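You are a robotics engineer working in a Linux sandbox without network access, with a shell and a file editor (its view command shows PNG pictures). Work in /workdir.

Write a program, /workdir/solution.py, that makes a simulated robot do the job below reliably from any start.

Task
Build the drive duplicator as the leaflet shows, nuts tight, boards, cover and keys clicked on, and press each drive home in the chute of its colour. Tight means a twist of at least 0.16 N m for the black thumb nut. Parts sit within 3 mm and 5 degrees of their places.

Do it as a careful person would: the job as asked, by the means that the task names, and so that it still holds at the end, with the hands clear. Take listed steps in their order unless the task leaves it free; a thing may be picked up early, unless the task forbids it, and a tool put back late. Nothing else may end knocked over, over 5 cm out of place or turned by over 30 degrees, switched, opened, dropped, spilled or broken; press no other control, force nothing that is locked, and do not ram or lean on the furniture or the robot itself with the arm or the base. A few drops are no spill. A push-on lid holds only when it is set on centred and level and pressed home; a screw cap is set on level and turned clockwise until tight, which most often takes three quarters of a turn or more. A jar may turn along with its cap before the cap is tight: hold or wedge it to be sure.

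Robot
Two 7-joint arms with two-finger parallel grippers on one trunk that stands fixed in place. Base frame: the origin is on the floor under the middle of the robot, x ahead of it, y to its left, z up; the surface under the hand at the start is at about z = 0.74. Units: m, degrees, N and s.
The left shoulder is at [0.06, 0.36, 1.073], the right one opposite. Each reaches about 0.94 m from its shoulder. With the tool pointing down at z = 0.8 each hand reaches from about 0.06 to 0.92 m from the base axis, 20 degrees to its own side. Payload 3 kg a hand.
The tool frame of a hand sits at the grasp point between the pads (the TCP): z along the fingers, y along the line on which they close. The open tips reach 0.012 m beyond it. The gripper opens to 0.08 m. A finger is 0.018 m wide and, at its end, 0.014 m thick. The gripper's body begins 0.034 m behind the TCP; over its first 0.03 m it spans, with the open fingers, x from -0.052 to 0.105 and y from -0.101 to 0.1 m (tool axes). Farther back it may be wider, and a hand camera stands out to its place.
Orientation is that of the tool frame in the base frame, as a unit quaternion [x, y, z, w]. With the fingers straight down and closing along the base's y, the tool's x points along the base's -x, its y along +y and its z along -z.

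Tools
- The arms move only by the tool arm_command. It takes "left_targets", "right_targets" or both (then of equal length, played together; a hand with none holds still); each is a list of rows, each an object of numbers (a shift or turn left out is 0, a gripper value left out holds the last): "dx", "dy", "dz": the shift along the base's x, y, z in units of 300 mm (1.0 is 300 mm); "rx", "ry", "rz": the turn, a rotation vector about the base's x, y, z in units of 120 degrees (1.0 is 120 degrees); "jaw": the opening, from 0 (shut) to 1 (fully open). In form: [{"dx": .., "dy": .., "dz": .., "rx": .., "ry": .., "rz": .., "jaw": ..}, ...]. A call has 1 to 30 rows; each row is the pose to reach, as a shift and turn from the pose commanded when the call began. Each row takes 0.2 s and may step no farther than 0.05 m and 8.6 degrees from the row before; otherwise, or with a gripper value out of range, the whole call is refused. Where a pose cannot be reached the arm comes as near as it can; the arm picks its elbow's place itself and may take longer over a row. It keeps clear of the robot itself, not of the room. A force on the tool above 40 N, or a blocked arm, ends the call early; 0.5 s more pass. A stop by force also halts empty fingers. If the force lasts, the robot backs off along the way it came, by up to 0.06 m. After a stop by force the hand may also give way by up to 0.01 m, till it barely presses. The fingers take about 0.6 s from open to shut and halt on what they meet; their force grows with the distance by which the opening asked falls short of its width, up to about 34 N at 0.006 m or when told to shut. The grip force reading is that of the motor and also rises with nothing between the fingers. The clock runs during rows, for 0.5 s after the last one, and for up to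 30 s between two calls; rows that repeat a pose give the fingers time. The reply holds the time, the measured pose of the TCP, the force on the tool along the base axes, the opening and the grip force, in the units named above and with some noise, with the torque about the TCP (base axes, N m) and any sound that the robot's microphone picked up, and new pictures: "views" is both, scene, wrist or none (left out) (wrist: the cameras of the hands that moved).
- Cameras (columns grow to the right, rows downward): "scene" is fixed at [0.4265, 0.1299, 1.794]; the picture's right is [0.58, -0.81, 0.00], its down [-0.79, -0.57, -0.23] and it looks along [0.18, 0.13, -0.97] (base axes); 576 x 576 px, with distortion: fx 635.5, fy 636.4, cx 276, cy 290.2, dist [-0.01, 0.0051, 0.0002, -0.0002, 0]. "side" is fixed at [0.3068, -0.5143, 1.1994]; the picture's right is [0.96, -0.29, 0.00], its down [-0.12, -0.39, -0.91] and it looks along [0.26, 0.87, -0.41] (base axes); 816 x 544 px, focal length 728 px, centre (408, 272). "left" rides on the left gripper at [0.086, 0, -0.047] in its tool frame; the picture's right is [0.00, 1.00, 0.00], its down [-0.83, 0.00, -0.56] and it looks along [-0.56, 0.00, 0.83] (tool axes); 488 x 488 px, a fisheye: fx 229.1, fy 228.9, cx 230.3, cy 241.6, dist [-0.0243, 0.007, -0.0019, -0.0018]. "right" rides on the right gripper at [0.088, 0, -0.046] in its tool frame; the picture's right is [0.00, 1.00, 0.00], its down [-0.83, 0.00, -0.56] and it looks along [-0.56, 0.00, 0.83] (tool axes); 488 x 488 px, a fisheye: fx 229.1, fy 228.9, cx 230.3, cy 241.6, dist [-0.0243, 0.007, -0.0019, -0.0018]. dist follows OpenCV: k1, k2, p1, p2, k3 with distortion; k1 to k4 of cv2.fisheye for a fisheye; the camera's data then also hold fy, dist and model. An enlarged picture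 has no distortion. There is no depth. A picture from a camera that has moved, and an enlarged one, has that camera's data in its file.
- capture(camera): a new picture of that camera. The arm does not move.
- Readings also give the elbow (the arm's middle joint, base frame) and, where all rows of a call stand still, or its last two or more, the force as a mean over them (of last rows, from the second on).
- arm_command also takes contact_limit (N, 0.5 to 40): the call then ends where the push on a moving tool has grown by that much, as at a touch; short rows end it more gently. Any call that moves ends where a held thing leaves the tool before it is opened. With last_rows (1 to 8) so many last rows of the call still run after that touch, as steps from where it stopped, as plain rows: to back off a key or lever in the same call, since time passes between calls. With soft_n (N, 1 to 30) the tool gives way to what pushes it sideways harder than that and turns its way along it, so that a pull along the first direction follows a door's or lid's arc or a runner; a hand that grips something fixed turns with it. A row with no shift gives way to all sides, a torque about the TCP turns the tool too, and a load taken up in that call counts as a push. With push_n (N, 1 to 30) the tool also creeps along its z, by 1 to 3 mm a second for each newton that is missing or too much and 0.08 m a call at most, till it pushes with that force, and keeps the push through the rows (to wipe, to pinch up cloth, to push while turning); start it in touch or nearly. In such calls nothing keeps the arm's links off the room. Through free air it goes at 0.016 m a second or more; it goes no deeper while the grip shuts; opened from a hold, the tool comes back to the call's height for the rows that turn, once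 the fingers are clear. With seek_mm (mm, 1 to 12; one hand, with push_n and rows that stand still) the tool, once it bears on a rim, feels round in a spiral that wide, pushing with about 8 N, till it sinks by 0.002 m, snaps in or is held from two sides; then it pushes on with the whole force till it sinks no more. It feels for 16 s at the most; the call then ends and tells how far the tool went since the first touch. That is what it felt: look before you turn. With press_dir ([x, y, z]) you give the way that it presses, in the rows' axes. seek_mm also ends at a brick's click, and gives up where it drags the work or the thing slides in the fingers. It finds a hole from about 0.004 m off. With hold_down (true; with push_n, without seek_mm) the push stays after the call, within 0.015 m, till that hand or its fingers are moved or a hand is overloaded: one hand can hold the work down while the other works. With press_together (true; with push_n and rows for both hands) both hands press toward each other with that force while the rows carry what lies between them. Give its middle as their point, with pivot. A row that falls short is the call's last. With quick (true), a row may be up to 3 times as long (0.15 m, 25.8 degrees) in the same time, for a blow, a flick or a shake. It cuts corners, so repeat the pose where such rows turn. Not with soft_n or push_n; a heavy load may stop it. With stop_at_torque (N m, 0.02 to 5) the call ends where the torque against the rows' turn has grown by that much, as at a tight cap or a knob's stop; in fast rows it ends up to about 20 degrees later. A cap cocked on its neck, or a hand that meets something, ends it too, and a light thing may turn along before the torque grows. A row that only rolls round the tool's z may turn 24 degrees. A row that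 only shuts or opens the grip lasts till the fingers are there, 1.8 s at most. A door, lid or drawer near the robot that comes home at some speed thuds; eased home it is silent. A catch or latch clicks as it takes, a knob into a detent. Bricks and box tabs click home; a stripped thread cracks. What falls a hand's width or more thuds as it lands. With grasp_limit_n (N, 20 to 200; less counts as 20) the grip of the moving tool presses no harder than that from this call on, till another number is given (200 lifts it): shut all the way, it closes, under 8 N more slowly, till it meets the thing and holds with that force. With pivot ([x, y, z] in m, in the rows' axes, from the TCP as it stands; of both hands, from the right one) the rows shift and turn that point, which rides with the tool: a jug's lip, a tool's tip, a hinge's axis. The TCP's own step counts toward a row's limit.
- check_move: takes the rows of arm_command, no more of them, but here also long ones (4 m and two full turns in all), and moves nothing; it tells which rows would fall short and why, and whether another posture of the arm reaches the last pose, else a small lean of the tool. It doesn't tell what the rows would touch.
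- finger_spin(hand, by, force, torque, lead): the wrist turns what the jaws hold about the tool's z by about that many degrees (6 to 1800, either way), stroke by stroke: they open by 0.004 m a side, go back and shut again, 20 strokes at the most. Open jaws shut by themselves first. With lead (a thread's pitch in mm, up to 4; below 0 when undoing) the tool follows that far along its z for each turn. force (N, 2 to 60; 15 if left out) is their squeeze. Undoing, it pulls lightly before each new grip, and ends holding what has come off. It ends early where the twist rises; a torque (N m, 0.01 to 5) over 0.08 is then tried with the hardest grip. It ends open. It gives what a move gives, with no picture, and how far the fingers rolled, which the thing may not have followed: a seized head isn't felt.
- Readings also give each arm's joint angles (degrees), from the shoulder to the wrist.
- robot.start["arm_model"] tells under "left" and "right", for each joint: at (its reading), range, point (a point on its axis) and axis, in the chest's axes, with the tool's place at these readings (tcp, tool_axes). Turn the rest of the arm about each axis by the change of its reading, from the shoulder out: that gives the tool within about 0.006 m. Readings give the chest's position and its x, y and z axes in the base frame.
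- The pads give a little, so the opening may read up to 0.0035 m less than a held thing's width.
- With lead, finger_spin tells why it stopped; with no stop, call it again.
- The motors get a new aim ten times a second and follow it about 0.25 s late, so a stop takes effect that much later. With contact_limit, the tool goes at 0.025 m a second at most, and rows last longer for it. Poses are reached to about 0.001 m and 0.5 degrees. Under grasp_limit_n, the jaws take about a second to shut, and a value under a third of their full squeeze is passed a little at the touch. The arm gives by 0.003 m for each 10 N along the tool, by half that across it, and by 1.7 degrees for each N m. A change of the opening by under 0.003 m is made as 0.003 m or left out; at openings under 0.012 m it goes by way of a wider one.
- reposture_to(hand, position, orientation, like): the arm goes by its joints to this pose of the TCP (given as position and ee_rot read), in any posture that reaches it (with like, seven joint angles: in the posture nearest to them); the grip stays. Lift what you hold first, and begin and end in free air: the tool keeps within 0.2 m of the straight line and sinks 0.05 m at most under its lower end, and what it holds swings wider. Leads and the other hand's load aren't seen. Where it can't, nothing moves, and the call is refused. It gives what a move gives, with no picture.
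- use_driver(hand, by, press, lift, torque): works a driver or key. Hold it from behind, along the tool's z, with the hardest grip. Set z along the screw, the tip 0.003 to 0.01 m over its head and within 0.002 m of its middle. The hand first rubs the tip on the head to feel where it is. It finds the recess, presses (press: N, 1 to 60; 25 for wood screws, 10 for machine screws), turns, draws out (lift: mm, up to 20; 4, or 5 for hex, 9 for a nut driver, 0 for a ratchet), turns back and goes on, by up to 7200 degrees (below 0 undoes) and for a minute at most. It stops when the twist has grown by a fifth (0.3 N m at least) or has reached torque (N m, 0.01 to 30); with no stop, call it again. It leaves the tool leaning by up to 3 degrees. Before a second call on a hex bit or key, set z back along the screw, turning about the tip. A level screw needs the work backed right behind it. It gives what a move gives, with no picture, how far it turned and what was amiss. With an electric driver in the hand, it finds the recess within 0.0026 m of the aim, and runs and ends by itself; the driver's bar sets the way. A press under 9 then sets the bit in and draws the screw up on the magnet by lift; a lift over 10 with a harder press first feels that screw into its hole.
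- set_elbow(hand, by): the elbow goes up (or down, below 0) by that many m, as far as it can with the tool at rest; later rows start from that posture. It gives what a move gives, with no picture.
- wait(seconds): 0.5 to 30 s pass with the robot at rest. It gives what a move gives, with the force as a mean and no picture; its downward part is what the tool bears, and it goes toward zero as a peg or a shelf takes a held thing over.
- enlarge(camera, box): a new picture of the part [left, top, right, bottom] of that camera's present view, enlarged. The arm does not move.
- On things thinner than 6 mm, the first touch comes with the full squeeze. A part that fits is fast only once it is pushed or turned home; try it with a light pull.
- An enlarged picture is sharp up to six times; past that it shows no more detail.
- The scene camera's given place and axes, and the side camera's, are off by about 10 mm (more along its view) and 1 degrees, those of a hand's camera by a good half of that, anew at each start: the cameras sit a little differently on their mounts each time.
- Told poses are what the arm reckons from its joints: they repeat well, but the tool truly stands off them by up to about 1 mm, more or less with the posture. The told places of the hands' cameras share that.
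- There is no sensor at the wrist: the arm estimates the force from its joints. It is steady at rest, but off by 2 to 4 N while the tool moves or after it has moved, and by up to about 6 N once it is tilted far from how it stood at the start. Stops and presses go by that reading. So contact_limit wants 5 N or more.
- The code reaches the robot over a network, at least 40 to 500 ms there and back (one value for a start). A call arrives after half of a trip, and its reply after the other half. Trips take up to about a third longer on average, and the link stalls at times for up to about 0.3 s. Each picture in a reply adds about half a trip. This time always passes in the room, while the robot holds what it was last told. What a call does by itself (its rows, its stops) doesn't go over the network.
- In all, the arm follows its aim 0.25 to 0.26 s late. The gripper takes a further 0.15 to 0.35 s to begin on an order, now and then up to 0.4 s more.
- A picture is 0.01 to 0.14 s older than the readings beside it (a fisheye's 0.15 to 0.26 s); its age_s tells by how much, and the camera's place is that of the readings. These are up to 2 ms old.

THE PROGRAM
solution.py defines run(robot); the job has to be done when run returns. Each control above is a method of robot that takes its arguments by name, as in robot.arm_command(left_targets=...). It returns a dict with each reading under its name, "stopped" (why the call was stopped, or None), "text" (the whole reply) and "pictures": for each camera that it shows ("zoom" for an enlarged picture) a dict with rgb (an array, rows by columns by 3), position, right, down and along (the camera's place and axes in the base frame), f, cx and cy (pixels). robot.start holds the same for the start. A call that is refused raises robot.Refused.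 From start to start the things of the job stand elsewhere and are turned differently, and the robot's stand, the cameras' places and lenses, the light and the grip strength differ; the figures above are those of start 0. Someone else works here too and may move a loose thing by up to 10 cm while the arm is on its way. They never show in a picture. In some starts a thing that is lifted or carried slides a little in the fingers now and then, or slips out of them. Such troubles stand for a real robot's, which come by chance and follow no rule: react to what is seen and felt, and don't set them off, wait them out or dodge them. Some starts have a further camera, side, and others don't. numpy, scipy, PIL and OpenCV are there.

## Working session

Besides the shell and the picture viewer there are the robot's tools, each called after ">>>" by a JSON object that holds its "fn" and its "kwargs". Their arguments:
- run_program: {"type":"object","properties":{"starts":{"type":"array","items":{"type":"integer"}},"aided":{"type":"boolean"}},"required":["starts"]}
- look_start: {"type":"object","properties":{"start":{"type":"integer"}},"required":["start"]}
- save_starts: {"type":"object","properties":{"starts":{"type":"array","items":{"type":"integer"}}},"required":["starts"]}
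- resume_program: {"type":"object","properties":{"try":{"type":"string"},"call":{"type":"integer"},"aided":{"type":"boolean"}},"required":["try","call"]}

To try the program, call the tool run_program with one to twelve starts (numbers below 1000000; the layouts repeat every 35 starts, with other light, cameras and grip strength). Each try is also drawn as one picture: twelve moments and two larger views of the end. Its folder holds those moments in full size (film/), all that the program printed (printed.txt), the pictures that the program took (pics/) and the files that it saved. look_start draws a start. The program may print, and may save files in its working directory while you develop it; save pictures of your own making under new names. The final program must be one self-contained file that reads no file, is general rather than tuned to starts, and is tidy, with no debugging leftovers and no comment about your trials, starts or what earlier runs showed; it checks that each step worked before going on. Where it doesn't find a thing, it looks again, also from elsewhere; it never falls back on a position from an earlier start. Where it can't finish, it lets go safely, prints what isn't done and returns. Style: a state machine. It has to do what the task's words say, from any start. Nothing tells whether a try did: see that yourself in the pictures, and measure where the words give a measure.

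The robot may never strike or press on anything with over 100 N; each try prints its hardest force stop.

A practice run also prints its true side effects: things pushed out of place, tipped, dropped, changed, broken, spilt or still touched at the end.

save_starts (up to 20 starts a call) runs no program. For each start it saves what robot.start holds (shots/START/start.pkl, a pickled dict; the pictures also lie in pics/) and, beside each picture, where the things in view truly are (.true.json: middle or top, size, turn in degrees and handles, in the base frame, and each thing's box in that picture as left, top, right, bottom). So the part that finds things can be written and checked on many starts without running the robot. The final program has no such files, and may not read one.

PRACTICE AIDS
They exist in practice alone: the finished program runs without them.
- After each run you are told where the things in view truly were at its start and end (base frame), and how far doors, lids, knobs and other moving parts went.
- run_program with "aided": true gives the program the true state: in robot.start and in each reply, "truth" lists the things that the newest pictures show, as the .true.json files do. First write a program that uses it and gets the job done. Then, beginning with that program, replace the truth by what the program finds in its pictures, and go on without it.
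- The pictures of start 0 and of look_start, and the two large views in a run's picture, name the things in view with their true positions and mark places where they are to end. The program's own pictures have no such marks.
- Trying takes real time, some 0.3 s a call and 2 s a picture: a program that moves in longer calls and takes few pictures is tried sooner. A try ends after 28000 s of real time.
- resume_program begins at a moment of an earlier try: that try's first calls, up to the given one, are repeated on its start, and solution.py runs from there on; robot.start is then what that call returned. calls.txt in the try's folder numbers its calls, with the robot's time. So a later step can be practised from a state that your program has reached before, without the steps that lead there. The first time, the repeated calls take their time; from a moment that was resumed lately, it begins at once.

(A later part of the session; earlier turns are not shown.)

```bash
cd /workdir; cat src/j_job.py
```

```text
# ---------------------------------------------------------------- the job, state by state

PUSHES = (28.0, 35.0)
ON_TABLE = (6, 6, 1.0, 0.2, 0.2, 6)
MOST_SETBACKS = 10
SWING, TIGHT, FEWEST_STROKES, MOST_STROKES = 68, 0.3, 39, 60


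def measure(views, shape, T, screens, reach):
    """The pose of a shape that rests within reach mm of T, and its share of edges found."""
    poses = [T @ place(yaw=yaw) for yaw in np.arange(-(reach // 3), reach // 3 + 1) * 1.5]
    poses = sweep(views, shape, poses, lattice(np.eye(3)[:2], reach, 0.8), screens, 2)
    return best_fit(views, shape, poses, (6, 6, 1.5, 2, 2, 6) if shape is DRIVE else ON_TABLE, screens=screens)


def along_sight(view, shape, T, wanted, normal=None):
    """The pose T, shifted along the line of sight to where it is nearest to the pose wanted (in the direction normal).

    One camera tells a small part's distance only roughly. If T is far from wanted, it stays as it is."""
    middle = apply(T, shape.middle)
    sight, miss = unit(middle - view.T[:3, 3]), apply(wanted, shape.middle) - middle
    normal, leeway = (sight, 1.5 * MM) if normal is None else (normal, 5 * MM)
    shift = sight * (miss @ normal) / (sight @ normal)
    return shifted(T, shift) if np.linalg.norm(shift) < 5 * MM and np.linalg.norm(miss - shift) < leeway else T


def measure_askew(hand, views):
    """Finds how far a part that was gripped askew has lined up with the pads."""
    shape, grip, tool = hand.thing.kind.shape, hand.grip, views[0].tool
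    holds = [hand.hold] + [inv(blend(grip.first, grip.T, share)) for share in np.linspace(0, 1, 13)]
    poses = sweep(views, shape, [tool @ hold for hold in holds], lattice(tool[:3, :2].T, 4, 0.8))
    hand.hold = inv(tool) @ best_fit(views, shape, poses, (2, 2, 2, 2, 2, 2))[0]


def measure_hold(hand, views, screens=()):
    """Finds how the part sits in the fingers: as before, unless it has slid. Gives its share of edges found."""
    shape, tool = hand.thing.kind.shape, views[0].tool
    pads, own = tool @ place(z=7), place(z=-7) @ hand.hold
    sights = [(view, shape, lambda x, _: pads @ twist(x) @ own) for view in views]
    across, upright = tool[:3, :2].T, [tool[:3, 0], UP]
    fine = np.linspace(-3, 3, 1 + 2 * math.ceil(np.linalg.norm(own[:3, 3]) / 0.02))

    def fits(x, tilts, shifts, spread):
        poses = sweep(views, shape, [pads @ twist(x) @ pose(R=rot_y(tilt)) @ own for tilt in tilts], shifts, screens)
        return [adjust(sights, untwist(inv(pads) @ T @ inv(own)), spread, (1.2, 0.8, 0.5, 0.4), screens) for T in poses]

    def best(found):
        return max(found, key=lambda fitted: fitted[1] - np.abs(fitted[0]) @ (0.01, 0.03, 0.015, 0.01, 0.005, 0.01))

    x, support = best(fits(np.zeros(6), fine, lattice(across, 2.5, 0.5), (2, 1, 0.25, 1, 2, 2)))
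    if support < 0.75 or abs(x[0]) > 2 or shape is DRIVE:
        loose = (2, 1, 5, 2, 10, 3)
        found = [(x, support + 0.03)] + fits(np.zeros(6), range(-24, 25, 3), lattice(upright, 7, 0.7), loose)
        for _ in range(2):
            found += fits(best(found)[0], fine, lattice(upright, 3, 0.5), loose)
        x, support = best(found)
    T = pads @ twist(x) @ own
    hand.hold = inv(tool) @ along_sight(views[0], shape, T, pads @ pose(R=twist(x)[:3, :3]) @ own)
    return support


def turned_round(hand, views):
    """Whether a held drive faces the other way than was thought. If so, the hold and the grip are put right."""
    same, other = copy.copy(hand), copy.copy(hand)
    other.hold = hand.hold @ place(yaw=180)
    if measure_hold(other, views) < measure_hold(same, views) + 0.04:
        return False
    hand.hold = other.hold
    hand.grip = min(DRIVE_GRIPS, key=lambda grip: np.linalg.norm((grip.T - inv(other.hold)) * (1, 1, 1, 25)))
    return True


class Job:
    """The state machine. Each state is a method that gives the next one; a Trouble leads to recover."""

    def __init__(self, robot):
        self.cell = Cell(robot)
        self.plan, self.seat, self.hand, self.thing = None, None, None, None
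        self.setbacks, self.trouble, self.attempts, self.faults = 0, None, 0, []

    def run(self):
        state = self.survey
        while state and self.setbacks <= MOST_SETBACKS + 3:
            try:
                state = state()
            except Exception as trouble:
                self.setbacks += 1
                self.trouble = trouble if self.setbacks <= MOST_SETBACKS + 1 else self.trouble
                state = self.recover
        if state:
            self.let_go()
        for fault in self.faults:
            print("Not right:", fault)
        if self.open_seats():
            print("Stopped:", self.trouble)
            print("Not done:", ", ".join(seat.name for step in self.open_seats() for seat in step))

    # ---- helpers

    def open_seats(self):
        filled = [thing.seat for thing in self.cell.seated()]
        return [step for step in ([seat for seat in step if seat not in filled] for step in LEAFLET) if step]

    def home(self):
        """The pose that the part has when it is right home."""
        seat = self.cell.base.T @ self.seat.T
        return min((seat @ place(yaw=turn) for turn in self.seat.kind.turns),
                   key=lambda T: angle_between(T, self.plan.goal))

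    def height(self):
        """How far the part in the hand is above the place to which it should slide freely."""
        return (self.hand.pose @ self.hand.hold - self.home())[2, 3] - self.seat.rest

    def release(self, gap):
        hand = self.hand
        hand.move(max(hand.width, hand.grip.width) + gap, rest=1)
        hand.thing = None
        hand.move(hand.aim @ place(z=-4), step=4 * MM)
        hand.lift(HOVER)

    def look_at_load(self):
        hand = self.hand
        hand.settle()
        if hand.width < hand.grip.width - 2.5 * MM:
            raise Trouble(f"the {self.thing.kind.name} has slipped out of the fingers")
        return hand.look(apply(hand.pose @ hand.hold, self.thing.kind.shape.corners), 10 * MM)

    def look_at_base(self, assembly):
        near = apply(self.cell.base.T, assembly.point)
        return self.hand.look(near[np.linalg.norm((near - self.home()[:3, 3])[:, :2], axis=1) < 0.11], 5 * MM)

    def find_base(self, views, assembly, screens):
        """Corrects the base's pose from these pictures. Gives whether it was found."""
        base = self.cell.base
        for reach, enough, enough_in_place in ((4, 0.6, 0.6), (15, 0.48, 0.36)):
            T, support = measure(views, assembly, grounded(assembly, base.T), screens, reach)
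            self.report("base", T, support)
            if support > (enough_in_place if alike(BASE, T, base.T, 2 * MM, 1) else enough):
                self.cell.move_base(T)
                self.hand.levels.append(T[2, 3])
                return True
        return False

    def mend(self, fault):
        """A part that is not right gets picked up and fitted anew, unless it is fast. Then the fault is only noted."""
        if not (self.hand.clicks or self.thing.kind is NUT or self.thing.kind.shape is DRIVE):
            raise Trouble(fault)
        self.faults.append(fault)
        return self.accept

    # ---- states

    def survey(self):
        self.cell.survey()
        return self.choose

    def choose(self):
        """Picks the next move from the leaflet's first open step."""
        self.hand, self.thing, self.attempts = None, None, 0
        if not self.open_seats() or self.setbacks > MOST_SETBACKS:
            return self.finish
        seats = self.open_seats()[0]
        self.plan, self.seat = self.cell.plan(seats)
        if not self.plan:
            for thing in self.cell.wanted(seats):
                self.cell.forget(thing)
            raise Trouble(f"no way was found to fit the {seats[0].name}")
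        self.hand, self.thing = self.plan.hand, self.plan.thing
        return self.sight

    def sight(self):
        """Looks at the part from just above it."""
        plan, hand, thing = self.plan, self.hand, self.thing
        shape, screens = thing.kind.shape, self.cell.screens(thing)
        self.cell.go_over(hand, shifted(plan.start @ plan.grip.first, HOVER * UP), plan.first)
        hand.move(plan.grip.opening, rest=1)
        views = hand.look(apply(thing.T, shape.corners), 12 * MM)
        T, support = measure(views, shape, thing.T if thing.perched else grounded(shape, thing.T), screens, 12)
        self.report("sight", T, support, likeness(views, thing.kind, T))
        if support < 0.5:
            raise Trouble(f"the {thing.kind.name} is not where it was")
        if shape is not DRIVE:
            level = thing.T[2, 3] if thing.perched else np.median(hand.levels)
            T = along_sight(views[0], shape, T, shifted(T, (level - T[2, 3]) * UP), UP)
        if thing.kind.round:
            T = pose(T[:3, 3], thing.T[:3, :3])
        self.report("level", T)
        plan.start, thing.T = T @ inv(thing.T) @ plan.start, T
        return self.pick

    def pick(self):
        hand, thing, grip = self.hand, self.thing, self.plan.grip
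        goal = self.plan.start @ grip.first
        if hand.descend(goal, self.plan.start[:3, :3] @ grip.axis) and hand.pose[2, 3] > goal[2, 3] + 1.5 * MM:
            raise Trouble(f"the fingers met something on their way down to the {thing.kind.name}")
        hand.move(0, rest=1)
        if not max(0.5 * MM, grip.width - 4 * MM) < hand.width < grip.widest + 2 * MM:
            raise Trouble(f"the fingers did not get hold of the {thing.kind.name}")
        hand.thing, hand.grip, hand.hold, thing.perched = thing, grip, inv(grip.T), False
        if hand.lift(HOVER):
            raise Trouble(f"the {thing.kind.name} did not come up")
        if grip.askew:
            measure_askew(hand, self.look_at_load())
            self.report("gauge", hand.pose @ hand.hold, untwist(hand.hold @ hand.grip.T))
        return self.carry

    def carry(self):
        plan = self.plan
        self.cell.go_over(self.hand, shifted(plan.goal @ inv(self.hand.hold), plan.rise * UP), plan.last)
        return self.align if self.seat else self.set_down

    def set_down(self):
        """Puts the part on a free spot, from where it can be gripped anew."""
        hand, goal = self.hand, self.plan.goal
        measure_hold(hand, self.look_at_load())
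        self.report("down", hand.pose @ hand.hold, untwist(hand.hold @ hand.grip.T))
        hand.descend(shifted(goal @ inv(hand.hold), -2 * MM * UP))
        self.thing.T, self.thing.relays = goal, self.thing.relays + 1
        self.release(10 * MM)
        if goal[2, 2] < 0.99:
            raise Trouble(f"the {self.thing.kind.name} had fallen over")
        return self.choose

    def align(self):
        """Brings the part over its seat, seeing both in the same pictures."""
        hand, shape, assembly = self.hand, self.thing.kind.shape, self.cell.assembly()
        if shape is DRIVE and not self.attempts and turned_round(hand, self.look_at_load()):
            raise Trouble(f"the {self.thing.kind.name} is held the wrong way round")
        for _ in range(4):
            views = self.look_at_load() + self.look_at_base(assembly)
            own = measure_hold(hand, views, [(assembly, self.cell.base.T, 0)])
            held = views[0].tool @ hand.hold
            found = self.find_base(views, assembly, [(shape, held, MM)])
            self.report("align", held, own, self.support, untwist(hand.hold @ hand.grip.T))
            if own < 0.3:
                raise Trouble(f"the {self.thing.kind.name} does not sit right in the fingers")
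            if not found:
                raise Trouble("the base is not where it was")
            over = shifted(self.home(), (self.seat.entry + 5 * MM) * UP)
            if hand.descend(over @ inv(hand.hold)):
                hand.lift(8 * MM)
            elif np.linalg.norm((over - held)[:3, 3] * (1, 1, 0.05)) < 2 * MM and angle_between(over, held) < 2:
                break
        return self.insert

    def insert(self):
        """Lowers the part into its seat. If it comes to bear too high, it is aligned anew, then felt into place."""
        hand, seat = self.hand, self.seat
        hand.clicks, self.attempts = 0, self.attempts + 1
        hand.descend(shifted(self.home() @ inv(hand.hold), (0 if seat.kind is NUT else seat.rest - 2 * MM) * UP))
        hand.settle()
        self.report("touch", hand.pose @ hand.hold, self.height() / MM)
        leeway = 8 * MM if seat.kind.shape is DRIVE else 2.5 * MM
        if self.height() > leeway and self.attempts > (seat.kind is COVER):
            hand.feel()
            self.report("seek", hand.pose @ hand.hold, self.height() / MM)
        if seat.kind is NUT and self.height() < -4 * MM:
            return self.take_off
        if self.height() < leeway:
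            return self.tighten if seat.kind is NUT else self.seat_part
        hand.lift(max(5 * MM, seat.entry - seat.rest + 8 * MM - self.height()))
        if self.attempts > 2:
            raise Trouble(f"the {seat.name} did not go into its place")
        return self.align

    def take_off(self):
        """A nut that slides down past its thread is upside down. It is put aside, where it gets tipped over."""
        self.thing.kind = OVERTURNED_NUT
        self.hand.lift(HOVER)
        return self.put_aside

    def seat_part(self):
        """Clicks the part on if the fingers hold it near its middle, and lets go."""
        hand, kind = self.hand, self.thing.kind
        if kind.presses and kind.shape is not DRIVE and abs(hand.grip.T[0, 3]) < 0.04:
            hand.push(PUSHES[0])
            self.report("push", hand.pose @ hand.hold, self.height() / MM)
        self.thing.T, self.thing.perched = self.home(), True
        self.release(RELEASE + MM)
        return self.press if kind.presses and not hand.clicks else self.inspect

    def press(self):
        """Presses on the part's middle with the fingertips until it clicks."""
        thing = self.thing
        ways = self.cell.approaches(thing, shifted(thing.T, self.seat.rest * UP), 20 * MM, grips=thing.kind.presses)
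        plan = cheapest(thing, ways, ways)
        if not plan:
            raise Trouble(f"no way was found to press the {self.seat.name} home")
        hand, goal = plan.hand, plan.goal @ plan.grip.T
        self.cell.go_over(hand, shifted(goal, 20 * MM * UP), plan.last)
        self.hand, hand.clicks = hand, 0
        hand.move(plan.grip.width, rest=1)
        for force in PUSHES:
            if not hand.clicks:
                hand.descend(shifted(goal, -8 * MM * UP))
                hand.settle()
                self.report("tips", thing.T, (hand.pose - goal)[2, 3] / MM)
                if hand.pose[2, 3] > goal[2, 3] + 2.5 * MM and thing.kind.shape is not DRIVE:
                    hand.feel()
                hand.push(force)
                self.report("press", thing.T, (hand.pose - goal)[2, 3] / MM)
                hand.move(shifted(goal, 8 * MM * UP))
        hand.lift(HOVER)
        hand.move(OPEN / 2)
        return self.inspect if hand.clicks else self.mend(f"the {self.seat.name} did not click home")

    def tighten(self):
        """Runs the nut down in strokes that keep the fingers off the chutes, until the twist ends most of them.

        The strokes differ a little, so that the fingers meet the nut's ribs in different ways."""
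        hand, tight = self.hand, []
        end, loose = shifted(hand.aim @ place(yaw=SWING / 2), -5 * MM * UP), hand.grip.width + 5 * MM
        hand.move(shifted(end, 5 * MM * UP), loose, turn=10)
        hand.thing, self.thing.T = None, self.home()
        while len(tight) < FEWEST_STROKES or sum(tight[-5:]) < 4:
            if len(tight) == MOST_STROKES:
                self.faults.append(f"the {self.seat.name} did not come tight")
                break
            tight.append(hand.twist(end, SWING - 7 * (len(tight) % 3), loose, TIGHT))
            self.spin(tight, end)
        hand.move(end @ place(yaw=-SWING / 2), turn=17)
        hand.lift(HOVER)
        return self.inspect

    def inspect(self):
        """Sees whether the part sits in its place, if need be from other sides too."""
        cell, thing, hand = self.cell, self.thing, self.hand
        shape, rest = thing.kind.shape, cell.assembly()
        tilt = 0.2 if shape is DRIVE else 2
        for attempt in range(3):
            hand.settle()
            views = hand.look(apply(thing.T, shape.corners), 12 * MM) + self.look_at_base(rest)
            self.find_base(views, rest, [(shape, thing.T, MM)])
            T, support = fit(views, shape, self.home(), (3, 3, 3, tilt, tilt, 3), screens=[(rest, cell.base.T, 0)])
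            T = along_sight(views[0], shape, T, self.home()) if thing.kind.round else T
            self.report("inspect", T, support, untwist(inv(self.home()) @ T))
            if support > 0.5 and alike(thing.kind, T, self.home(), 2.8 * MM, 4.5):
                return self.accept
            postures = cell.viewpoints(hand, apply(thing.T, shape.high * UP), 0.2, -15, 0)
            if postures and attempt < 2:
                cell.travel(hand, postures[attempt * len(postures) // 2])
        return self.mend(f"the {self.seat.name} does not sit in its place")

    def accept(self):
        self.thing.T, self.thing.seat, self.setbacks = self.home(), self.seat, 0
        return self.choose

    def recover(self):
        """Gets the hands clear, looks at the table anew, and puts down what is held."""
        cell = self.cell
        if not cell.surveyed:
            return self.survey
        if self.hand:
            cell.mishaps.append(self.hand.pose)
        for hand in cell.hands:
            hand.settle()
            hand.aim = hand.pose
            if hand.thing and hand.width < hand.grip.width - 2.5 * MM:
                hand.thing = None
            if hand.pose[2, 3] < TABLE + 0.25:
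                if not hand.thing and hand.jaw < hand.width - MM:
                    hand.move(hand.width + 6 * MM, rest=1)
                hand.lift(HOVER)
        thing = self.thing
        if thing in cell.loose() and not (thing.perched and cell.examine(thing)):
            cell.forget(thing)
        spot = self.hand.pose if self.hand else (cell.lost or cell.base).T
        cell.refresh(spot[:2, 3], self.setbacks % 3 == 0)
        return self.put_aside if self.hand and self.hand.thing else self.choose

    def put_aside(self):
        hand, thing = self.hand, self.thing
        for places in self.cell.free_places(thing):
            way = Approach(hand, [hand.grip], places, self.cell.obstacles(thing), 20 * MM, False, [])
            self.plan, self.seat = cheapest(thing, [way], [way]), None
            if self.plan:
                return self.carry
        raise Trouble(f"no room was found to put the {thing.kind.name} down")

    def let_go(self):
        """The last resort: sets down what is held right where the hand is, and draws the hands up."""
        for hand in self.cell.hands:
            with contextlib.suppress(Trouble):
                if hand.thing:
                    hand.lift(TABLE - (hand.pose @ hand.hold)[2, 3], contact_limit=TOUCH)
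                hand.move(hand.width + 8 * MM, rest=1)
                hand.lift(max(0, TABLE + 0.25 - hand.pose[2, 3]))

    def finish(self):
        for hand in self.cell.hands:
            self.cell.park(hand)


def run(robot):
    Job(robot).run()
```

```bash
cd /workdir; grep -n '^!!' runs/039_start87/log.txt; sed -n 380,600p runs/039_start87/log.txt | cut -c1-210
```

```text
40:!! face orange drive lead 1.10 pics 0 err [1]
51:!! face teal drive lead 0.16 pics 3 err [1]
55:!! wall 0.590 clutter 4996
98:!! TROUBLE in carry : the left arm stopped on its way: stopped (left hand): the held thing left the tool; the commanded pose is now the measured one
102:!! leads [[504.0, 6.0], [557.0, -36.0]] for ['connector board']
117:!! examine connector board [504.   6.] 145 -> True connector board z0.6 t0 y-115  true [(0, -114.0, 7)] 17s
118:!! after recover: [('connector board', [653, 172, 757], -90.0, 0), ('connector board', [503, 5, 747], -114.0, 0)] missing []
305:!! TROUBLE in pick : the fingers met something on their way down to the thumb nut
310:!! leads [[450.0, -87.0], [858.0, -36.0], [859.0, -108.0], [753.0, 202.0], [557.0, -36.0], [911.0, -83.0]] for ['thumb nut']
321:!! examine thumb nut [ 859. -108.] 246 -> False thumb nut/L0 z0.0 t0 y135  true [] 12s
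330:!! examine thumb nut/L0 [ 400. -140.] 249 -> True thumb nut/L0 z18.3 t0 y-14 P true [] 11s
331:!! after recover: [('black thumb nut', [675, 261, 772], 136.0, 0), ('black thumb nut', [917, -149, 746], -128.0, 0)] missing []
355:!! TROUBLE in sight : the thumb nut is not where it was
363:!! examine thumb nut/L0 [ 424. -143.] 256 -> False thumb nut z18.3 t0 y-14 P true [] 9s
367:!! leads [[432.0, 70.0], [848.0, -33.0], [860.0, -107.0], [486.0, 33.0], [753.0, 201.0], [557.0, -36.0], [910.0, -83.0]] for ['thumb nut']
380:!! examine thumb nut [432.  70.] 279 -> False thumb nut/L0 z0.0 t0 y167  true [] 15s
391:!! examine thumb nut [848. -33.] 282 -> True thumb nut/L0 z8.0 t0 y-65 P true [] 16s
392:!! after recover: [('black thumb nut', [675, 261, 772], 136.0, 0), ('black thumb nut', [917, -149, 746], -128.0, 0)] missing []
393:!! TROUBLE in choose : no way was found to fit the right thumb nut
398:!! leads [[433.0, 71.0], [849.0, -33.0], [860.0, -108.0], [488.0, 33.0], [753.0, 201.0], [557.0, -36.0], [910.0, -84.0]] for ['thumb nut']
421:!! examine thumb nut [849. -33.] 365 -> False thumb nut/L0 z0.0 t0 y146  true [] 22s
431:!! examine thumb nut [488.  33.] 368 -> True thumb nut/L0 z7.7 t0 y-112 P true [] 14s
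432:!! after recover: [] missing []
462:!! TROUBLE in sight : the thumb nut is not where it was
474:!! examine thumb nut/L0 [468.  51.] 375 -> False thumb nut z7.7 t0 y-112 P true [] 14s
477:!! leads [[448.0, -81.0], [848.0, -33.0], [859.0, -107.0], [753.0, 201.0], [473.0, -144.0], [557.0, -36.0], [911.0, -84.0]] for ['thumb nut']
492:!! examine thumb nut [448. -81.] 398 -> True thumb nut/L0 z12.9 t0 y-104 P true [] 13s
493:!! after recover: [('black thumb nut', [675, 261, 772], 136.0, 0), ('black thumb nut', [917, -149, 746], -128.0, 0)] missing []
498:!! TROUBLE in sight : the thumb nut is not where it was
507:!! examine thumb nut/L0 [425. -67.] 402 -> False thumb nut z12.9 t0 y-104 P true [] 11s
510:!! leads [[448.0, -82.0], [849.0, -33.0], [859.0, -107.0], [753.0, 202.0], [473.0, -144.0], [557.0, -36.0], [910.0, -83.0]] for ['thumb nut']
524:!! examine thumb nut [448. -82.] 425 -> True thumb nut/L0 z12.9 t0 y-109 P true [] 16s
525:!! after recover: [('black thumb nut', [675, 261, 772], 136.0, 0), ('black thumb nut', [917, -149, 746], -128.0, 0)] missing []
534:!! TROUBLE in pick : the fingers did not get hold of the thumb nut
542:!! examine thumb nut/L0 [435. -69.] 429 -> True thumb nut/L0 z15.6 t0 y176 P true [] 12s
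548:!! after recover: [('black thumb nut', [675, 261, 772], 136.0, 0), ('black thumb nut', [917, -149, 746], -128.0, 0)] missing []
549:!! TROUBLE in choose : no way was found to fit the right thumb nut
552:!! leads [[449.0, -81.0], [859.0, -36.0], [859.0, -107.0], [753.0, 201.0], [473.0, -144.0], [557.0, -34.0], [911.0, -85.0]] for ['thumb nut']
566:!! examine thumb nut [449. -81.] 472 -> True thumb nut/L0 z18.9 t0 y-105 P true [] 17s
567:!! after recover: [] missing []
574:!! TROUBLE in sight : the right arm stopped on its way: stopped (right hand): the force on the tool passed its limit at 112 N (the readings are from after the stop); the commanded pose is now the measured one
585:!! examine thumb nut/L0 [429. -68.] 475 -> False thumb nut/L0 z18.9 t0 y-105 P true [] 18s
588:!! leads [[450.0, -80.0], [848.0, -33.0], [859.0, -106.0], [753.0, 202.0], [475.0, -144.0], [910.0, -82.0], [558.0, -36.0]] for ['thumb nut']
602:!! examine thumb nut [753. 202.] 498 -> False thumb nut z0.0 t0 y90  true [] 21s
614:!! examine thumb nut [848. -33.] 501 -> False thumb nut/L0 z0.0 t0 y147  true [] 18s
627:!! examine thumb nut/L0 [231. -45.] 504 -> False thumb nut/L0 z0.0 t0 y-151  true [] 23s
638:!! examine thumb nut/L0 [363. -72.] 507 -> False thumb nut/L0 z0.1 t0 y128  true [] 19s
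647:!! examine thumb nut/L0 [398. -39.] 510 -> False thumb nut/L0 z-0.0 t0 y130  true [] 15s
656:!! examine thumb nut/L0 [ 255. -147.] 513 -> False thumb nut z0.0 t0 y129  true [] 16s
675:!! examine thumb nut [ 920. -151.] 576 -> True thumb nut z0.8 t0 y-3  true [(0, -128.0, 6)] 29s
676:!! after recover: [('black thumb nut', [675, 261, 772], 136.0, 0), ('black thumb nut', [917, -149, 746], -128.0, 0)] missing []
!! examine thumb nut [432.  70.] 279 -> False thumb nut/L0 z0.0 t0 y167  true [] 15s
   #803 1078.1 l repo  [ 338.8  239.4 1058.8] F [-1.1 -1.8 -1. ] w79.9 g0 
   #804 1080.0 l repo  [ 250.2  380.2 1220.3] F [ 0.2 -2.6 -0.9] w79.9 g0 
   #805 1081.9 r repo  [ 444.6 -361.3 1101.8] F [ 0.7 -1.1  0.9] w79.7 g0 
   #806 1084.7 r repo  [ 638.  -243.1 1023.7] F [ 0.  -0.9  0.4] w79.7 g0 
   #807 1087.5 r repo  [ 832.3 -123.6  945.6] F [ 0.  -0.8  1.5] w79.7 g0 
   #808 1088.4 r arm_  [ 832.2 -123.7  945.5] F [ 0.8 -0.7  1.4] w79.7 g0 
   #811 1093.2 r repo  [762.7 -64.7 944.8] F [-0.4 -0.1  0.8] w79.7 g0 
   #812 1094.1 r arm_  [762.8 -64.7 945. ] F [-0.4 -0.1  0.8] w79.7 g0 
   #815 1098.2 r repo  [777.5  25.8 945.3] F [ 0.  -0.5  0.6] w79.7 g0 
   #816 1099.0 r arm_  [777.6  25.8 945.2] F [ 0.  -0.5  0.5] w79.7 g0 
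!! examine thumb nut [848. -33.] 282 -> True thumb nut/L0 z8.0 t0 y-65 P true [] 16s
!! after recover: [('black thumb nut', [675, 261, 772], 136.0, 0), ('black thumb nut', [917, -149, 746], -128.0, 0)] missing []
!! TROUBLE in choose : no way was found to fit the right thumb nut
   #821 1133.9 r arm_  [ 777.    25.7 1000.1] F [0.2 0.3 0.4] w79.7 g0 
   #822 1137.2 r repo  [ 601.5 -143.5 1061.3] F [ 0.7  1.5 -0.2] w79.7 g0 
   #823 1139.3 r repo  [ 425.1 -312.1 1120. ] F [1.3 0.  1. ] w79.7 g0 
   #824 1141.4 r repo  [ 249.9 -480.  1179.8] F [ 1.9 -0.2  1.2] w79.7 g0 
!! leads [[433.0, 71.0], [849.0, -33.0], [860.0, -108.0], [488.0, 33.0], [753.0, 201.0], [557.0, -36.0], [910.0, -84.0]] for ['thumb nut']
   #827 1145.0 r repo  [ 400.6 -340.  1141.4] F [ 0.6 -0.6  1.1] w79.7 g0 
   #828 1147.1 r repo  [ 550.1 -199.5 1103.8] F [ 0.4 -0.6  1.2] w79.7 g0 
   #829 1149.6 r repo  [ 699.7  -60.3 1066.7] F [-1.1 -0.5  0.2] w79.7 g0 
   #841 1155.0 r repo  [ 6.0940e+02 -2.0000e-01  1.0668e+03] F [-0.6 -0.1  1. ] w79.7 g0 
   #853 1161.6 r repo  [ 489.6 -160.6 1103.8] F [-0.6  0.5  0.9] w79.7 g0 
   #854 1163.5 r repo  [ 369.5 -320.1 1142.5] F [0.7 0.6 2.1] w79.7 g0 
   #855 1165.5 r repo  [ 249.9 -480.3 1180.1] F [ 1.7 -0.3 -0.2] w79.7 g0 
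   #856 1168.0 l repo  [ 474.8  354.5 1065.7] F [-3.6 -1.5 -1.3] w79.9 g0 
   #868 1175.3 l repo  [ 640.4  172.7 1066. ] F [-2.7 -0.6 -0.5] w79.9 g0 
   #880 1184.6 l repo  [ 680.2  351.9 1066.2] F [ 0.  -3.6 -0.5] w79.9 g0 
   #892 1191.4 l repo  [ 464.8  365.7 1143. ] F [-1.7 -2.2 -0.8] w79.9 g0 
   #893 1193.9 l repo  [ 250.   380.  1219.9] F [-0.8 -2.9 -1.3] w79.9 g0 
   #894 1196.4 r repo  [ 354.9 -246.9 1122.7] F [ 0.3 -0.7  1.8] w79.7 g0 
   #895 1198.6 r repo  [ 460.6  -13.9 1066.3] F [ 0.7 -1.4  0.2] w79.7 g0 
   #907 1207.5 r repo  [ 659.4   72.9 1066.2] F [-0.6 -1.1  1.3] w79.7 g0 
   #919 1213.6 r repo  [ 635.7 -165.8 1066. ] F [-0.4  0.9  2. ] w79.7 g0 
   #931 1250.7 r repo  [ 833.6 -123.1  945.1] F [-0.4 -0.8  1.7] w79.7 g0 
   #932 1251.5 r arm_  [ 833.3 -123.1  945.1] F [-0.6 -1.   2.4] w79.7 g0 
   #935 1255.7 r repo  [762.5 -64.9 945.6] F [-0.2 -0.1  0.9] w79.7 g0 
   #936 1256.6 r arm_  [762.5 -64.9 945.4] F [-0.2 -0.2  0.8] w79.7 g0 
   #939 1260.6 r repo  [778.   25.8 945.2] F [ 0.9 -1.5  0.7] w79.7 g0 
   #940 1261.5 r arm_  [778.1  25.8 945.2] F [ 0.9 -1.2  1.1] w79.7 g0 
!! examine thumb nut [849. -33.] 365 -> False thumb nut/L0 z0.0 t0 y146  true [] 22s
   #943 1269.1 r repo  [639.4  41.8 920.3] F [ 0.4 -0.5  1. ] w79.7 g0 
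   #944 1272.9 r repo  [501.4  58.  895.6] F [0.6 0.6 1.4] w79.7 g0 
   #945 1273.8 r arm_  [501.2  58.  895.7] F [1.3 0.6 1.4] w79.7 g0 
   #948 1278.0 r repo  [514.6  24.4 895.8] F [-0.8  0.5  0.1] w79.7 g0 
   #949 1278.8 r arm_  [514.6  24.5 895.8] F [-0.8  0.4  0.2] w79.7 g0 
   #952 1281.5 r repo  [513.9  24.1 950.2] F [ 0.6 -0.7  0.5] w79.7 g0 
   #953 1286.2 r repo  [460.   33.3 949.6] F [ 0.4 -0.4  0.5] w79.7 g0 
   #954 1287.3 r repo  [459.7  32.6 896.1] F [ 0.5  0.  -0.1] w79.7 g0 
   #955 1288.2 r arm_  [459.8  32.6 896.3] F [0.6 0.2 0. ] w79.7 g0 
!! examine thumb nut [488.  33.] 368 -> True thumb nut/L0 z7.7 t0 y-112 P true [] 14s
!! after recover: [] missing []
== teal drive -> spot left cost 0.38 w 26.00 at [  0.   0. 138.] z [ 0.  0. -1.] askew 0 call 957 pic 371 t 1528
   #958 1305.6 r repo  [ 389.3 -138.7  990.3] F [0.4 0.7 0.2] w79.7 g0 
   #959 1307.5 r repo  [ 320.  -309.4 1085.5] F [-0.3  0.8  0.4] w79.7 g0 
   #960 1309.6 r repo  [ 250.  -480.  1179.5] F [0.7 0.2 0.1] w79.7 g0 
   #961 1311.5 l repo  [ 323.5  209.7 1076.1] F [-1.5 -2.1 -1.3] w79.9 g0 
   #962 1313.6 l repo  [396.2  39.4 932.1] F [-1.7 -1.2 -0.4] w79.9 g0 
   #963 1315.3 l arm_  [395.7  39.2 932.3] F [-1.6 -1.2 -0.6] w35.8 g0 
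  sight 0.98 0.87 true-est [-0.2 -0.1 -0.7] y0.3 foot0.0
  level true-est [-0.2 -0.1 -0.7] y0.3 foot0.0 inB [ 133. -252.    0.] y-90.0
   #965 1316.5 l arm_  [395.6  40.5 932.5] F [-1.7 -1.7 -0.9] w35.8 g0 
   #966 1320.0 l arm_ {'contact_limit': 7.0} [395.5  40.3 878.8] F [-0.9 -2.6  0.7] w35.8 g0 
   #967 1321.5 l arm_  [395.4  40.3 878.8] F [-1.7 -3.2  0.6] w26.2 g40 
   #968 1322.7 l arm_  [395.2  40.6 933.4] F [-1.  -2.5 -6.9] w26.2 g40 
   #969 1324.4 l repo  [394.8 -99.7 898. ] F [-1.7 -1.2 -6.7] w26.2 g40 
  down [0.42 0.19 0.35 0.05 0.07 0.45] true-est [-0.6  0.2 -0.8] y0.2 foot19.0 inB [ 272. -253.   19.] y-135.0
   #973 1327.6 l arm_  [ 395.1 -100.7  897.5] F [-1.4 -1.7 -5.8] w26.2 g40 
   #974 1329.8 l arm_ {'contact_limit': 7.0} [ 395.1 -100.6  878.9] F [-1.  -1.3 -5.3] w26.2 g40  STOP: stopped in row 6 (left hand): the force on the tool changed by as much as was asked; the c
   #975 1331.3 l arm_  [ 395.1 -100.7  878.9] F [-0.8 -1.5 -0.3] w36.0 g0 
   #976 1332.2 l arm_  [ 395.3 -100.7  882.7] F [-1.9 -2.5 -0.7] w36.0 g0 
   #977 1333.3 l arm_  [ 394.8 -100.4  937.4] F [-0.1 -2.7 -1.6] w36.0 g0 
== thumb nut/L0 -> spot right cost 0.76 w 23.50 at [ 1. -0. 19.] z [-0.16  0.   -0.99] askew 0 call 977 pic 374 t 1555
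   #978 1337.2 l repo  [ 321.9  140.5 1078.5] F [-0.5 -3.   0.1] w36.0 g0 
   #979 1339.3 l repo  [ 250.   379.5 1220.4] F [-1.1 -2.5 -0.8] w36.0 g0 
   #980 1341.5 r repo  [ 322.5 -303.1 1076.4] F [-0.2 -1.   0.1] w79.7 g0 
   #981 1343.4 r repo  [ 394.6 -126.6  972.6] F [ 0.3 -0.6  0.5] w79.7 g0 
   #982 1345.4 r repo  [468.7  49.6 869.4] F [ 0.  -0.8  1.8] w79.7 g0 
   #983 1346.4 r repo  [467.8  49.8 820.9] F [-1.6  0.1  1. ] w79.7 g0 
   #984 1348.1 r arm_  [467.9  49.6 821.2] F [-1.6  0.1  1. ] w33.1 g0 
  sight 0.47 0.70 true-est [217.1 198.9  18.3] y-106.2 foot26.0
!! TROUBLE in sight : the thumb nut is not where it was
   #988 1351.9 r arm_  [468.2  49.7 876.4] F [-0.8 -0.3 -0.8] w33.1 g0 
   #989 1353.9 r repo  [ 395.2 -127.1  977.8] F [0.4 0.3 0.2] w33.1 g0 
   #990 1355.9 r repo  [ 322.4 -303.7 1078.5] F [ 0.6  0.8 -0.7] w33.1 g0 
   #991 1358.0 r repo  [ 249.7 -480.1 1180. ] F [0.9 0.7 0.4] w33.1 g0 
   #992 1360.8 l repo  [ 370.3  205.2 1065.2] F [-1.  -1.9 -0.4] w36.0 g0 
   #993 1364.0 l repo  [491.   31.6 909.5] F [-0.9 -1.2 -0.1] w36.0 g0 
   #994 1365.7 l arm_  [490.8  31.7 909.6] F [-0.9 -1.1 -0.2] w79.9 g0 
   #997 1371.3 l repo  [463.8  79.3 910.2] F [-1.3 -2.3 -0.1] w79.9 g0 
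   #998 1372.2 l arm_  [463.9  79.3 910.1] F [-1.4 -2.3 -0.1] w79.9 g0 
   #1001 1378.0 l repo  [453.6  25.9 909.7] F [-1.8 -2.6 -0.3] w79.9 g0 
   #1002 1378.9 l arm_  [453.6  26.1 909.8] F [-1.7 -2.4 -0.3] w79.9 g0 
!! examine thumb nut/L0 [468.  51.] 375 -> False thumb nut z7.7 t0 y-112 P true [] 14s
   #1005 1382.8 l repo  [ 351.3  203.  1065. ] F [-1.5 -2.1 -1.3] w79.9 g0 
   #1006 1385.2 l repo  [ 249.8  380.2 1220.3] F [-1.4 -3.2 -1. ] w79.9 g0 
!! leads [[448.0, -81.0], [848.0, -33.0], [859.0, -107.0], [753.0, 201.0], [473.0, -144.0], [557.0, -36.0], [911.0, -84.0]] for ['thumb nut']
   #1009 1388.9 r repo  [ 382.4 -340.3 1123.2] F [ 0.2 -1.3 -0.2] w33.1 g0 
   #1010 1391.0 r repo  [ 514.1 -200.8 1066.5] F [-0.3 -0.7  0.5] w33.1 g0 
   #1011 1392.7 r arm_  [ 514.  -201.  1066.6] F [-0.4 -0.6  0.5] w79.7 g0 
   #1023 1398.1 r repo  [ 412.5 -121.1 1066.6] F [ 1.3 -1.   0.1] w79.7 g0 
   #1035 1411.3 r repo  [ 331.1 -300.5 1123.2] F [ 0.2  0.1 -0.8] w79.7 g0 
   #1036 1413.4 r repo  [ 250.2 -479.5 1180.3] F [1.2 1.  0.1] w79.7 g0 
   #1037 1415.2 l repo  [ 325.7  222.5 1113.1] F [-1.5 -1.6 -0.5] w79.9 g0 
   #1038 1417.4 l repo  [ 400.4   64.6 1005.1] F [-1.2 -0.7 -0.5] w79.9 g0 
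   #1039 1419.7 l repo  [476.2 -92.7 897.9] F [-1.5 -1.9 -0.6] w79.9 g0 
   #1040 1420.5 l arm_  [476.1 -92.4 898.2] F [-1.3 -1.6 -0.7] w79.9 g0 
   #1043 1423.8 l repo  [476.1 -71.4 897.9] F [-2.4 -2.1 -1.6] w79.9 g0 
   #1044 1424.7 l arm_  [476.2 -71.4 898.1] F [-2.1 -2.3 -1.4] w79.9 g0 
   #1047 1428.0 l repo  [462.9 -55.7 898.5] F [-1.4 -2.4 -0.2] w79.9 g0 
   #1048 1428.9 l arm_  [462.9 -55.6 898.4] F [-1.5 -2.5 -0.4] w79.9 g0 
!! examine thumb nut [448. -81.] 398 -> True thumb nut/L0 z12.9 t0 y-104 P true [] 13s
!! after recover: [('black thumb nut', [675, 261, 772], 136.0, 0), ('black thumb nut', [917, -149, 746], -128.0, 0)] missing []
== thumb nut/L0 -> spot left cost 11.80 w 23.50 at [-3.  0. 18.] z [ 0.45  0.   -0.89] askew 0 call 1050 pic 401 t 1830
   #1051 1462.4 l repo  [425.9 -64.6 875.7] F [-0.9 -1.1  0. ] w79.9 g0 
   #1052 1464.1 l arm_  [425.8 -64.6 875.7] F [-1.5 -1.4 -1. ] w33.1 g0 
  sight 0.49 0.81 true-est [241.5 330.5  12.9] y-112.6 foot26.0
!! TROUBLE in sight : the thumb nut is not where it was
   #1055 1466.7 l arm_  [425.9 -64.3 930.6] F [-2.5 -1.4 -1.7] w33.1 g0 
   #1057 1469.8 l repo  [432.1 -78.8 923.2] F [-2.2 -1.3  0.4] w33.1 g0 
   #1058 1472.0 l repo  [438.7 -92.4 915.3] F [-1.5 -1.7 -0.1] w33.1 g0 
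   #1059 1473.6 l arm_  [438.7 -92.4 915.4] F [-1.4 -1.5 -0.3] w79.9 g0 
   #1062 1479.2 l repo  [430.3 -39.9 915.8] F [-1.4 -1.8 -1.6] w79.9 g0 
   #1063 1480.1 l arm_  [430.3 -39.9 915.5] F [-1.4 -2.1 -1.8] w79.9 g0 
   #1066 1485.9 l repo  [402.7 -85.9 915.1] F [-2.1 -2.5 -0.6] w79.9 g0 
   #1067 1486.8 l arm_  [402.8 -85.8 915.2] F [-2.1 -2.6 -0.5] w79.9 g0 
!! examine thumb nut/L0 [425. -67.] 402 -> False thumb nut z12.9 t0 y-104 P true [] 11s
   #1070 1490.8 l repo  [ 325.2  147.6 1066.7] F [-0.6 -3.1 -0.6] w79.9 g0 
   #1071 1493.2 l repo  [ 249.8  379.8 1220.2] F [-0.7 -2.5 -1.4] w79.9 g0 
!! leads [[448.0, -82.0], [849.0, -33.0], [859.0, -107.0], [753.0, 202.0], [473.0, -144.0], [557.0, -36.0], [910.0, -83.0]] for ['thumb nut']
   #1074 1497.2 r repo  [ 355.9 -242.3 1122.8] F [ 0.8 -1.9  0.3] w79.7 g0 
   #1075 1500.1 r repo  [ 462.3   -6.7 1066.5] F [ 1.2 -0.2  1. ] w79.7 g0 
   #1087 1506.1 r repo  [ 354.6   68.9 1066.5] F [ 2.2 -0.6 -0.3] w79.7 g0 
   #1099 1522.3 r repo  [ 302.5 -205.1 1123.4] F [ 1.   0.1 -0.4] w79.7 g0 
   #1100 1525.0 r repo  [ 249.7 -479.6 1180.1] F [0.9 0.5 0.5] w79.7 g0 
   #1101 1526.8 l repo  [ 325.1  222.8 1112.5] F [-1.4 -1.8 -1.4] w79.9 g0 
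   #1102 1529.0 l repo  [ 400.2   64.9 1005.1] F [-1.7 -2.2 -0.2] w79.9 g0 
   #1103 1531.2 l repo  [476.  -92.2 897.8] F [-1.5 -1.1 -0.9] w79.9 g0 
   #1104 1532.2 l arm_  [475.6 -92.  898.6] F [-1.1 -1.4 -1.2] w79.9 g0 
   #1107 1535.4 l repo  [476.2 -71.6 898.3] F [-0.7 -2.6 -0.3] w79.9 g0 
   #1108 1536.3 l arm_  [476.  -71.7 898.2] F [-0.6 -2.5 -0.2] w79.9 g0 
   #1111 1539.6 l repo  [463.2 -56.3 898.8] F [-1.6 -1.8 -1.3] w79.9 g0 
   #1112 1540.5 l arm_  [463.2 -56.1 898.5] F [-1.5 -1.7 -1.5] w79.9 g0 
!! examine thumb nut [448. -82.] 425 -> True thumb nut/L0 z12.9 t0 y-109 P true [] 16s
!! after recover: [('black thumb nut', [675, 261, 772], 136.0, 0), ('black thumb nut', [917, -149, 746], -128.0, 0)] missing []
== thumb nut/L0 -> spot left cost 13.53 w 23.50 at [-3.  0. 18.] z [ 0.45  0.   -0.89] askew 0 call 1114 pic 428 t 2107
   #1115 1574.0 l repo  [426.6 -64.2 875.4] F [-0.8 -1.6 -1.2] w79.9 g0 
   #1116 1575.7 l arm_  [426.3 -64.5 875.5] F [-1.3 -1.6 -1. ] w33.6 g0 
  sight 0.53 0.82 true-est [240.3 330.2  12.8] y-106.9 foot26.0
  level true-est [240.4 330.5  13.1] y-106.9 foot26.0 inB [-88.  28.  26.] y-134.0
   #1118 1577.1 l arm_  [434.2 -66.6 875.4] F [-2.6 -0.3 -0.5] w33.6 g0 
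   #1119 1583.2 l arm_ {'contact_limit': 7.0} [434.9 -66.  771. ] F [-1.3 -0.8 -0.8] w33.6 g0 
   #1120 1584.8 l arm_  [434.9 -65.9 771.1] F [-1.5 -1.1 -1. ] w0.0 g27 
!! TROUBLE in pick : the fingers did not get hold of the thumb nut
   #1122 1587.0 l arm_  [434.8 -66.1 826.3] F [-2.2 -0.6 -1.3] w0.0 g27 
   #1124 1590.9 l repo  [448.9 -94.6 915.4] F [-2.  -1.4 -1. ] w0.0 g27 
   #1125 1592.4 l arm_  [448.9 -94.6 915.3] F [-2.1 -1.5 -1. ] w79.9 g0 
   #1128 1597.9 l repo  [440.6 -41.1 915.1] F [-1.6 -1.8 -1. ] w79.9 g0 
   #1129 1598.8 l arm_  [440.6 -41.2 915.1] F [-1.7 -2.  -1.3] w79.9 g0 
   #1132 1604.6 l repo  [412.3 -87.7 915.4] F [-2.  -0.7 -0.6] w79.9 g0 
   #1133 1605.5 l arm_  [412.3 -87.7 915.4] F [-1.7 -0.8 -0.7] w79.9 g0 
!! examine thumb nut/L0 [435. -69.] 429 -> True thumb nut/L0 z15.6 t0 y176 P true [] 12s
   #1136 1610.4 l repo  [ 331.3  145.9 1067.7] F [-1.6 -2.1 -1.4] w79.9 g0 
   #1137 1612.7 l repo  [ 250.1  379.7 1219.8] F [-0.3 -1.  -0.6] w79.9 g0 
   #1138 1615.7 r repo  [ 349.2 -280.  1123. ] F [ 1.6 -1.4  0.7] w79.7 g0 
   #1139 1617.9 r repo  [ 448.7  -80.8 1065.8] F [ 1.7 -0.3  1.1] w79.7 g0 
   #1151 1624.1 r repo  [ 359.4  -20.8 1066.7] F [ 1.9 -0.4  0.9] w79.7 g0 
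!! after recover: [('black thumb nut', [675, 261, 772], 136.0, 0), ('black thumb nut', [917, -149, 746], -128.0, 0)] missing []
!! TROUBLE in choose : no way was found to fit the right thumb nut
   #1165 1655.5 r repo  [ 305.1 -251.  1123.7] F [0.4 0.  1. ] w79.7 g0 
   #1166 1658.0 r repo  [ 250.6 -480.4 1179.9] F [ 1.   0.  -0.1] w79.7 g0 
!! leads [[449.0, -81.0], [859.0, -36.0], [859.0, -107.0], [753.0, 201.0], [473.0, -144.0], [557.0, -34.0], [911.0, -85.0]] for ['thumb nut']
   #1169 1662.0 r repo  [ 389.3 -262.5 1123.6] F [ 0.5 -1.5  0.5] w79.7 g0 
   #1170 1664.3 r repo  [ 526.2  -43.5 1066.2] F [ 2.3 -0.4  0.4] w79.7 g0 
   #1182 1669.8 r repo  [ 435.8   16.2 1066.8] F [2.1 0.7 0.5] w79.7 g0 
   #1194 1685.4 r repo  [ 343.4 -231.6 1124.1] F [ 2.2 -0.4  0.2] w79.7 g0 
   #1195 1687.8 r repo  [ 250.3 -479.9 1180.2] F [ 1.  -0.2  0.4] w79.7 g0 
   #1196 1689.8 l repo  [ 325.3  222.8 1112.9] F [-1.  -1.5 -0.1] w79.9 g0 
   #1197 1691.9 l repo  [ 401.7   64.9 1005.1] F [-2.  -1.6 -0.6] w79.9 g0 
   #1198 1694.2 l repo  [477.2 -91.9 898.3] F [-1.6 -1.4 -1.5] w79.9 g0 
   #1199 1695.1 l arm_  [477.2 -91.9 898.2] F [-1.2 -1.5 -0.7] w79.9 g0 
   #1202 1698.3 l repo  [477.5 -71.2 898. ] F [-1.8 -2.  -1.3] w79.9 g0 
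   #1203 1699.2 l arm_  [477.6 -71.2 898.1] F [-1.4 -2.1 -1.3] w79.9 g0 
   #1206 1702.5 l repo  [464.7 -55.2 898.8] F [-2.6 -2.  -1.6] w79.9 g0 
   #1207 1703.4 l arm_  [464.7 -55.2 898.5] F [-2.6 -1.7 -1.9] w79.9 g0 
!! examine thumb nut [449. -81.] 472 -> True thumb nut/L0 z18.9 t0 y-105 P true [] 17s
!! after recover: [] missing []
== thumb nut/L0 -> spot right cost 16.18 w 23.50 at [-5.  0. 16.] z [ 0.78 -0.   -0.63] askew 0 call 1209 pic 475 t 2252
   #1210 1717.9 l repo  [ 357.2  161.9 1059.5] F [-2.  -1.8 -1.6] w79.9 g0 
   #1211 1719.9 l repo  [ 249.9  380.  1219.8] F [-1.3 -2.7 -1.2] w79.9 g0 
   #1212 1723.2 r repo  [ 340.  -270.9 1065.4] F [ 1.7 -1.2  0.8] w79.7 g0 
   #1213 1725.6 r repo  [430.1 -62.1 949.9] F [1.5 0.4 2. ] w79.7 g0 
   #1214 1726.9 r repo  [431.5 -62.7 887.4] F [2.1 1.4 2.1] w79.7 g0 stopped (right hand): the force on the tool passed its limit at 112 N (the readings are from after the stop); the commanded pose is now the m
!! TROUBLE in sight : the right arm stopped on its way: stopped (right hand): the force on the tool passed its limit at 112 N (the readings are from after the stop); the commanded pose is now the measured one
   #1217 1730.3 r arm_  [431.5 -62.2 942.8] F [ 2.2  0.8 -0.5] w79.7 g0 
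   #1218 1733.0 r repo  [ 340.8 -271.1 1061.8] F [2.6 0.6 0.9] w79.7 g0 
   #1219 1735.5 r repo  [ 249.7 -479.9 1179.7] F [ 1.1 -0.5  0.8] w79.7 g0 
   #1220 1738.2 l repo  [ 346.2  143.1 1069.8] F [-1.5 -2.6 -0.9] w79.9 g0 
   #1221 1741.6 l repo  [442.7 -93.2 921.4] F [-1.5 -0.9  0.3] w79.9 g0 
   #1222 1742.5 l arm_  [442.7 -93.2 921.2] F [-1.1 -0.9  0. ] w79.9 g0 
   #1225 1748.0 l repo  [434.2 -39.4 920.8] F [-1.9 -1.5 -0.6] w79.9 g0 
   #1226 1748.9 l arm_  [434.3 -39.4 920.7] F [-1.9 -1.5 -0.5] w79.9 g0 
   #1229 1754.7 l repo  [406.5 -86.2 920.4] F [-0.6 -2.3 -0.2] w79.9 g0 
   #1230 1755.6 l arm_  [406.6 -86.1 920.6] F [-0.3 -2.3 -0.4] w79.9 g0 
!! examine thumb nut/L0 [429. -68.] 475 -> False thumb nut/L0 z18.9 t0 y-105 P true [] 18s
   #1233 1760.3 l repo  [ 327.5  147.6 1069.7] F [-1.5 -1.9 -0.9] w79.9 g0 
   #1234 1762.7 l repo  [ 249.9  380.  1219.8] F [-1.3 -2.3 -1.7] w79.9 g0 
!! leads [[450.0, -80.0], [848.0, -33.0], [859.0, -106.0], [753.0, 202.0], [475.0, -144.0], [910.0, -82.0], [558.0, -36.0]] for ['thumb nut']
   #1237 1766.3 r repo  [ 348.  -319.6 1122.9] F [ 0.7 -1.3  0.5] w79.7 g0 
   #1238 1768.2 r repo  [ 445.2 -160.2 1066.4] F [ 0.8 -0.5  0.8] w79.7 g0 
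   #1250 1773.9 r repo  [ 344.1  -80.8 1067.2] F [ 1.8 -0.2  0.7] w79.7 g0 
   #1262 1787.3 r repo  [ 296.9 -281.  1123.4] F [0.8 0.7 0.7] w79.7 g0 
   #1263 1789.6 r repo  [ 249.4 -480.8 1179.8] F [1.7 0.1 0. ] w79.7 g0 
   #1264 1791.8 l repo  [ 427.2  316.5 1111.5] F [-1.7 -0.5  0.9] w79.9 g0 
   #1265 1794.1 l repo  [ 603.5  253.9 1003.3] F [-1.  -1.4 -0.1] w79.9 g0 
   #1266 1796.5 l repo  [780.  190.9 895.4] F [-0.8 -1.1 -0.8] w79.9 g0 
   #1267 1797.4 l arm_  [779.7 190.8 895.6] F [-0.7 -1.6 -0.8] w79.9 g0 
   #1270 1803.0 l repo  [740.1 226.5 895.2] F [-0.8 -2.2 -0.6] w79.9 g0 
   #1271 1803.9 l arm_  [740.1 226.5 895.2] F [-1.  -2.  -0.7] w79.9 g0 
   #1274 1809.6 l repo  [747.9 173.4 895.4] F [-1.9 -2.1 -0.5] w79.9 g0 
```

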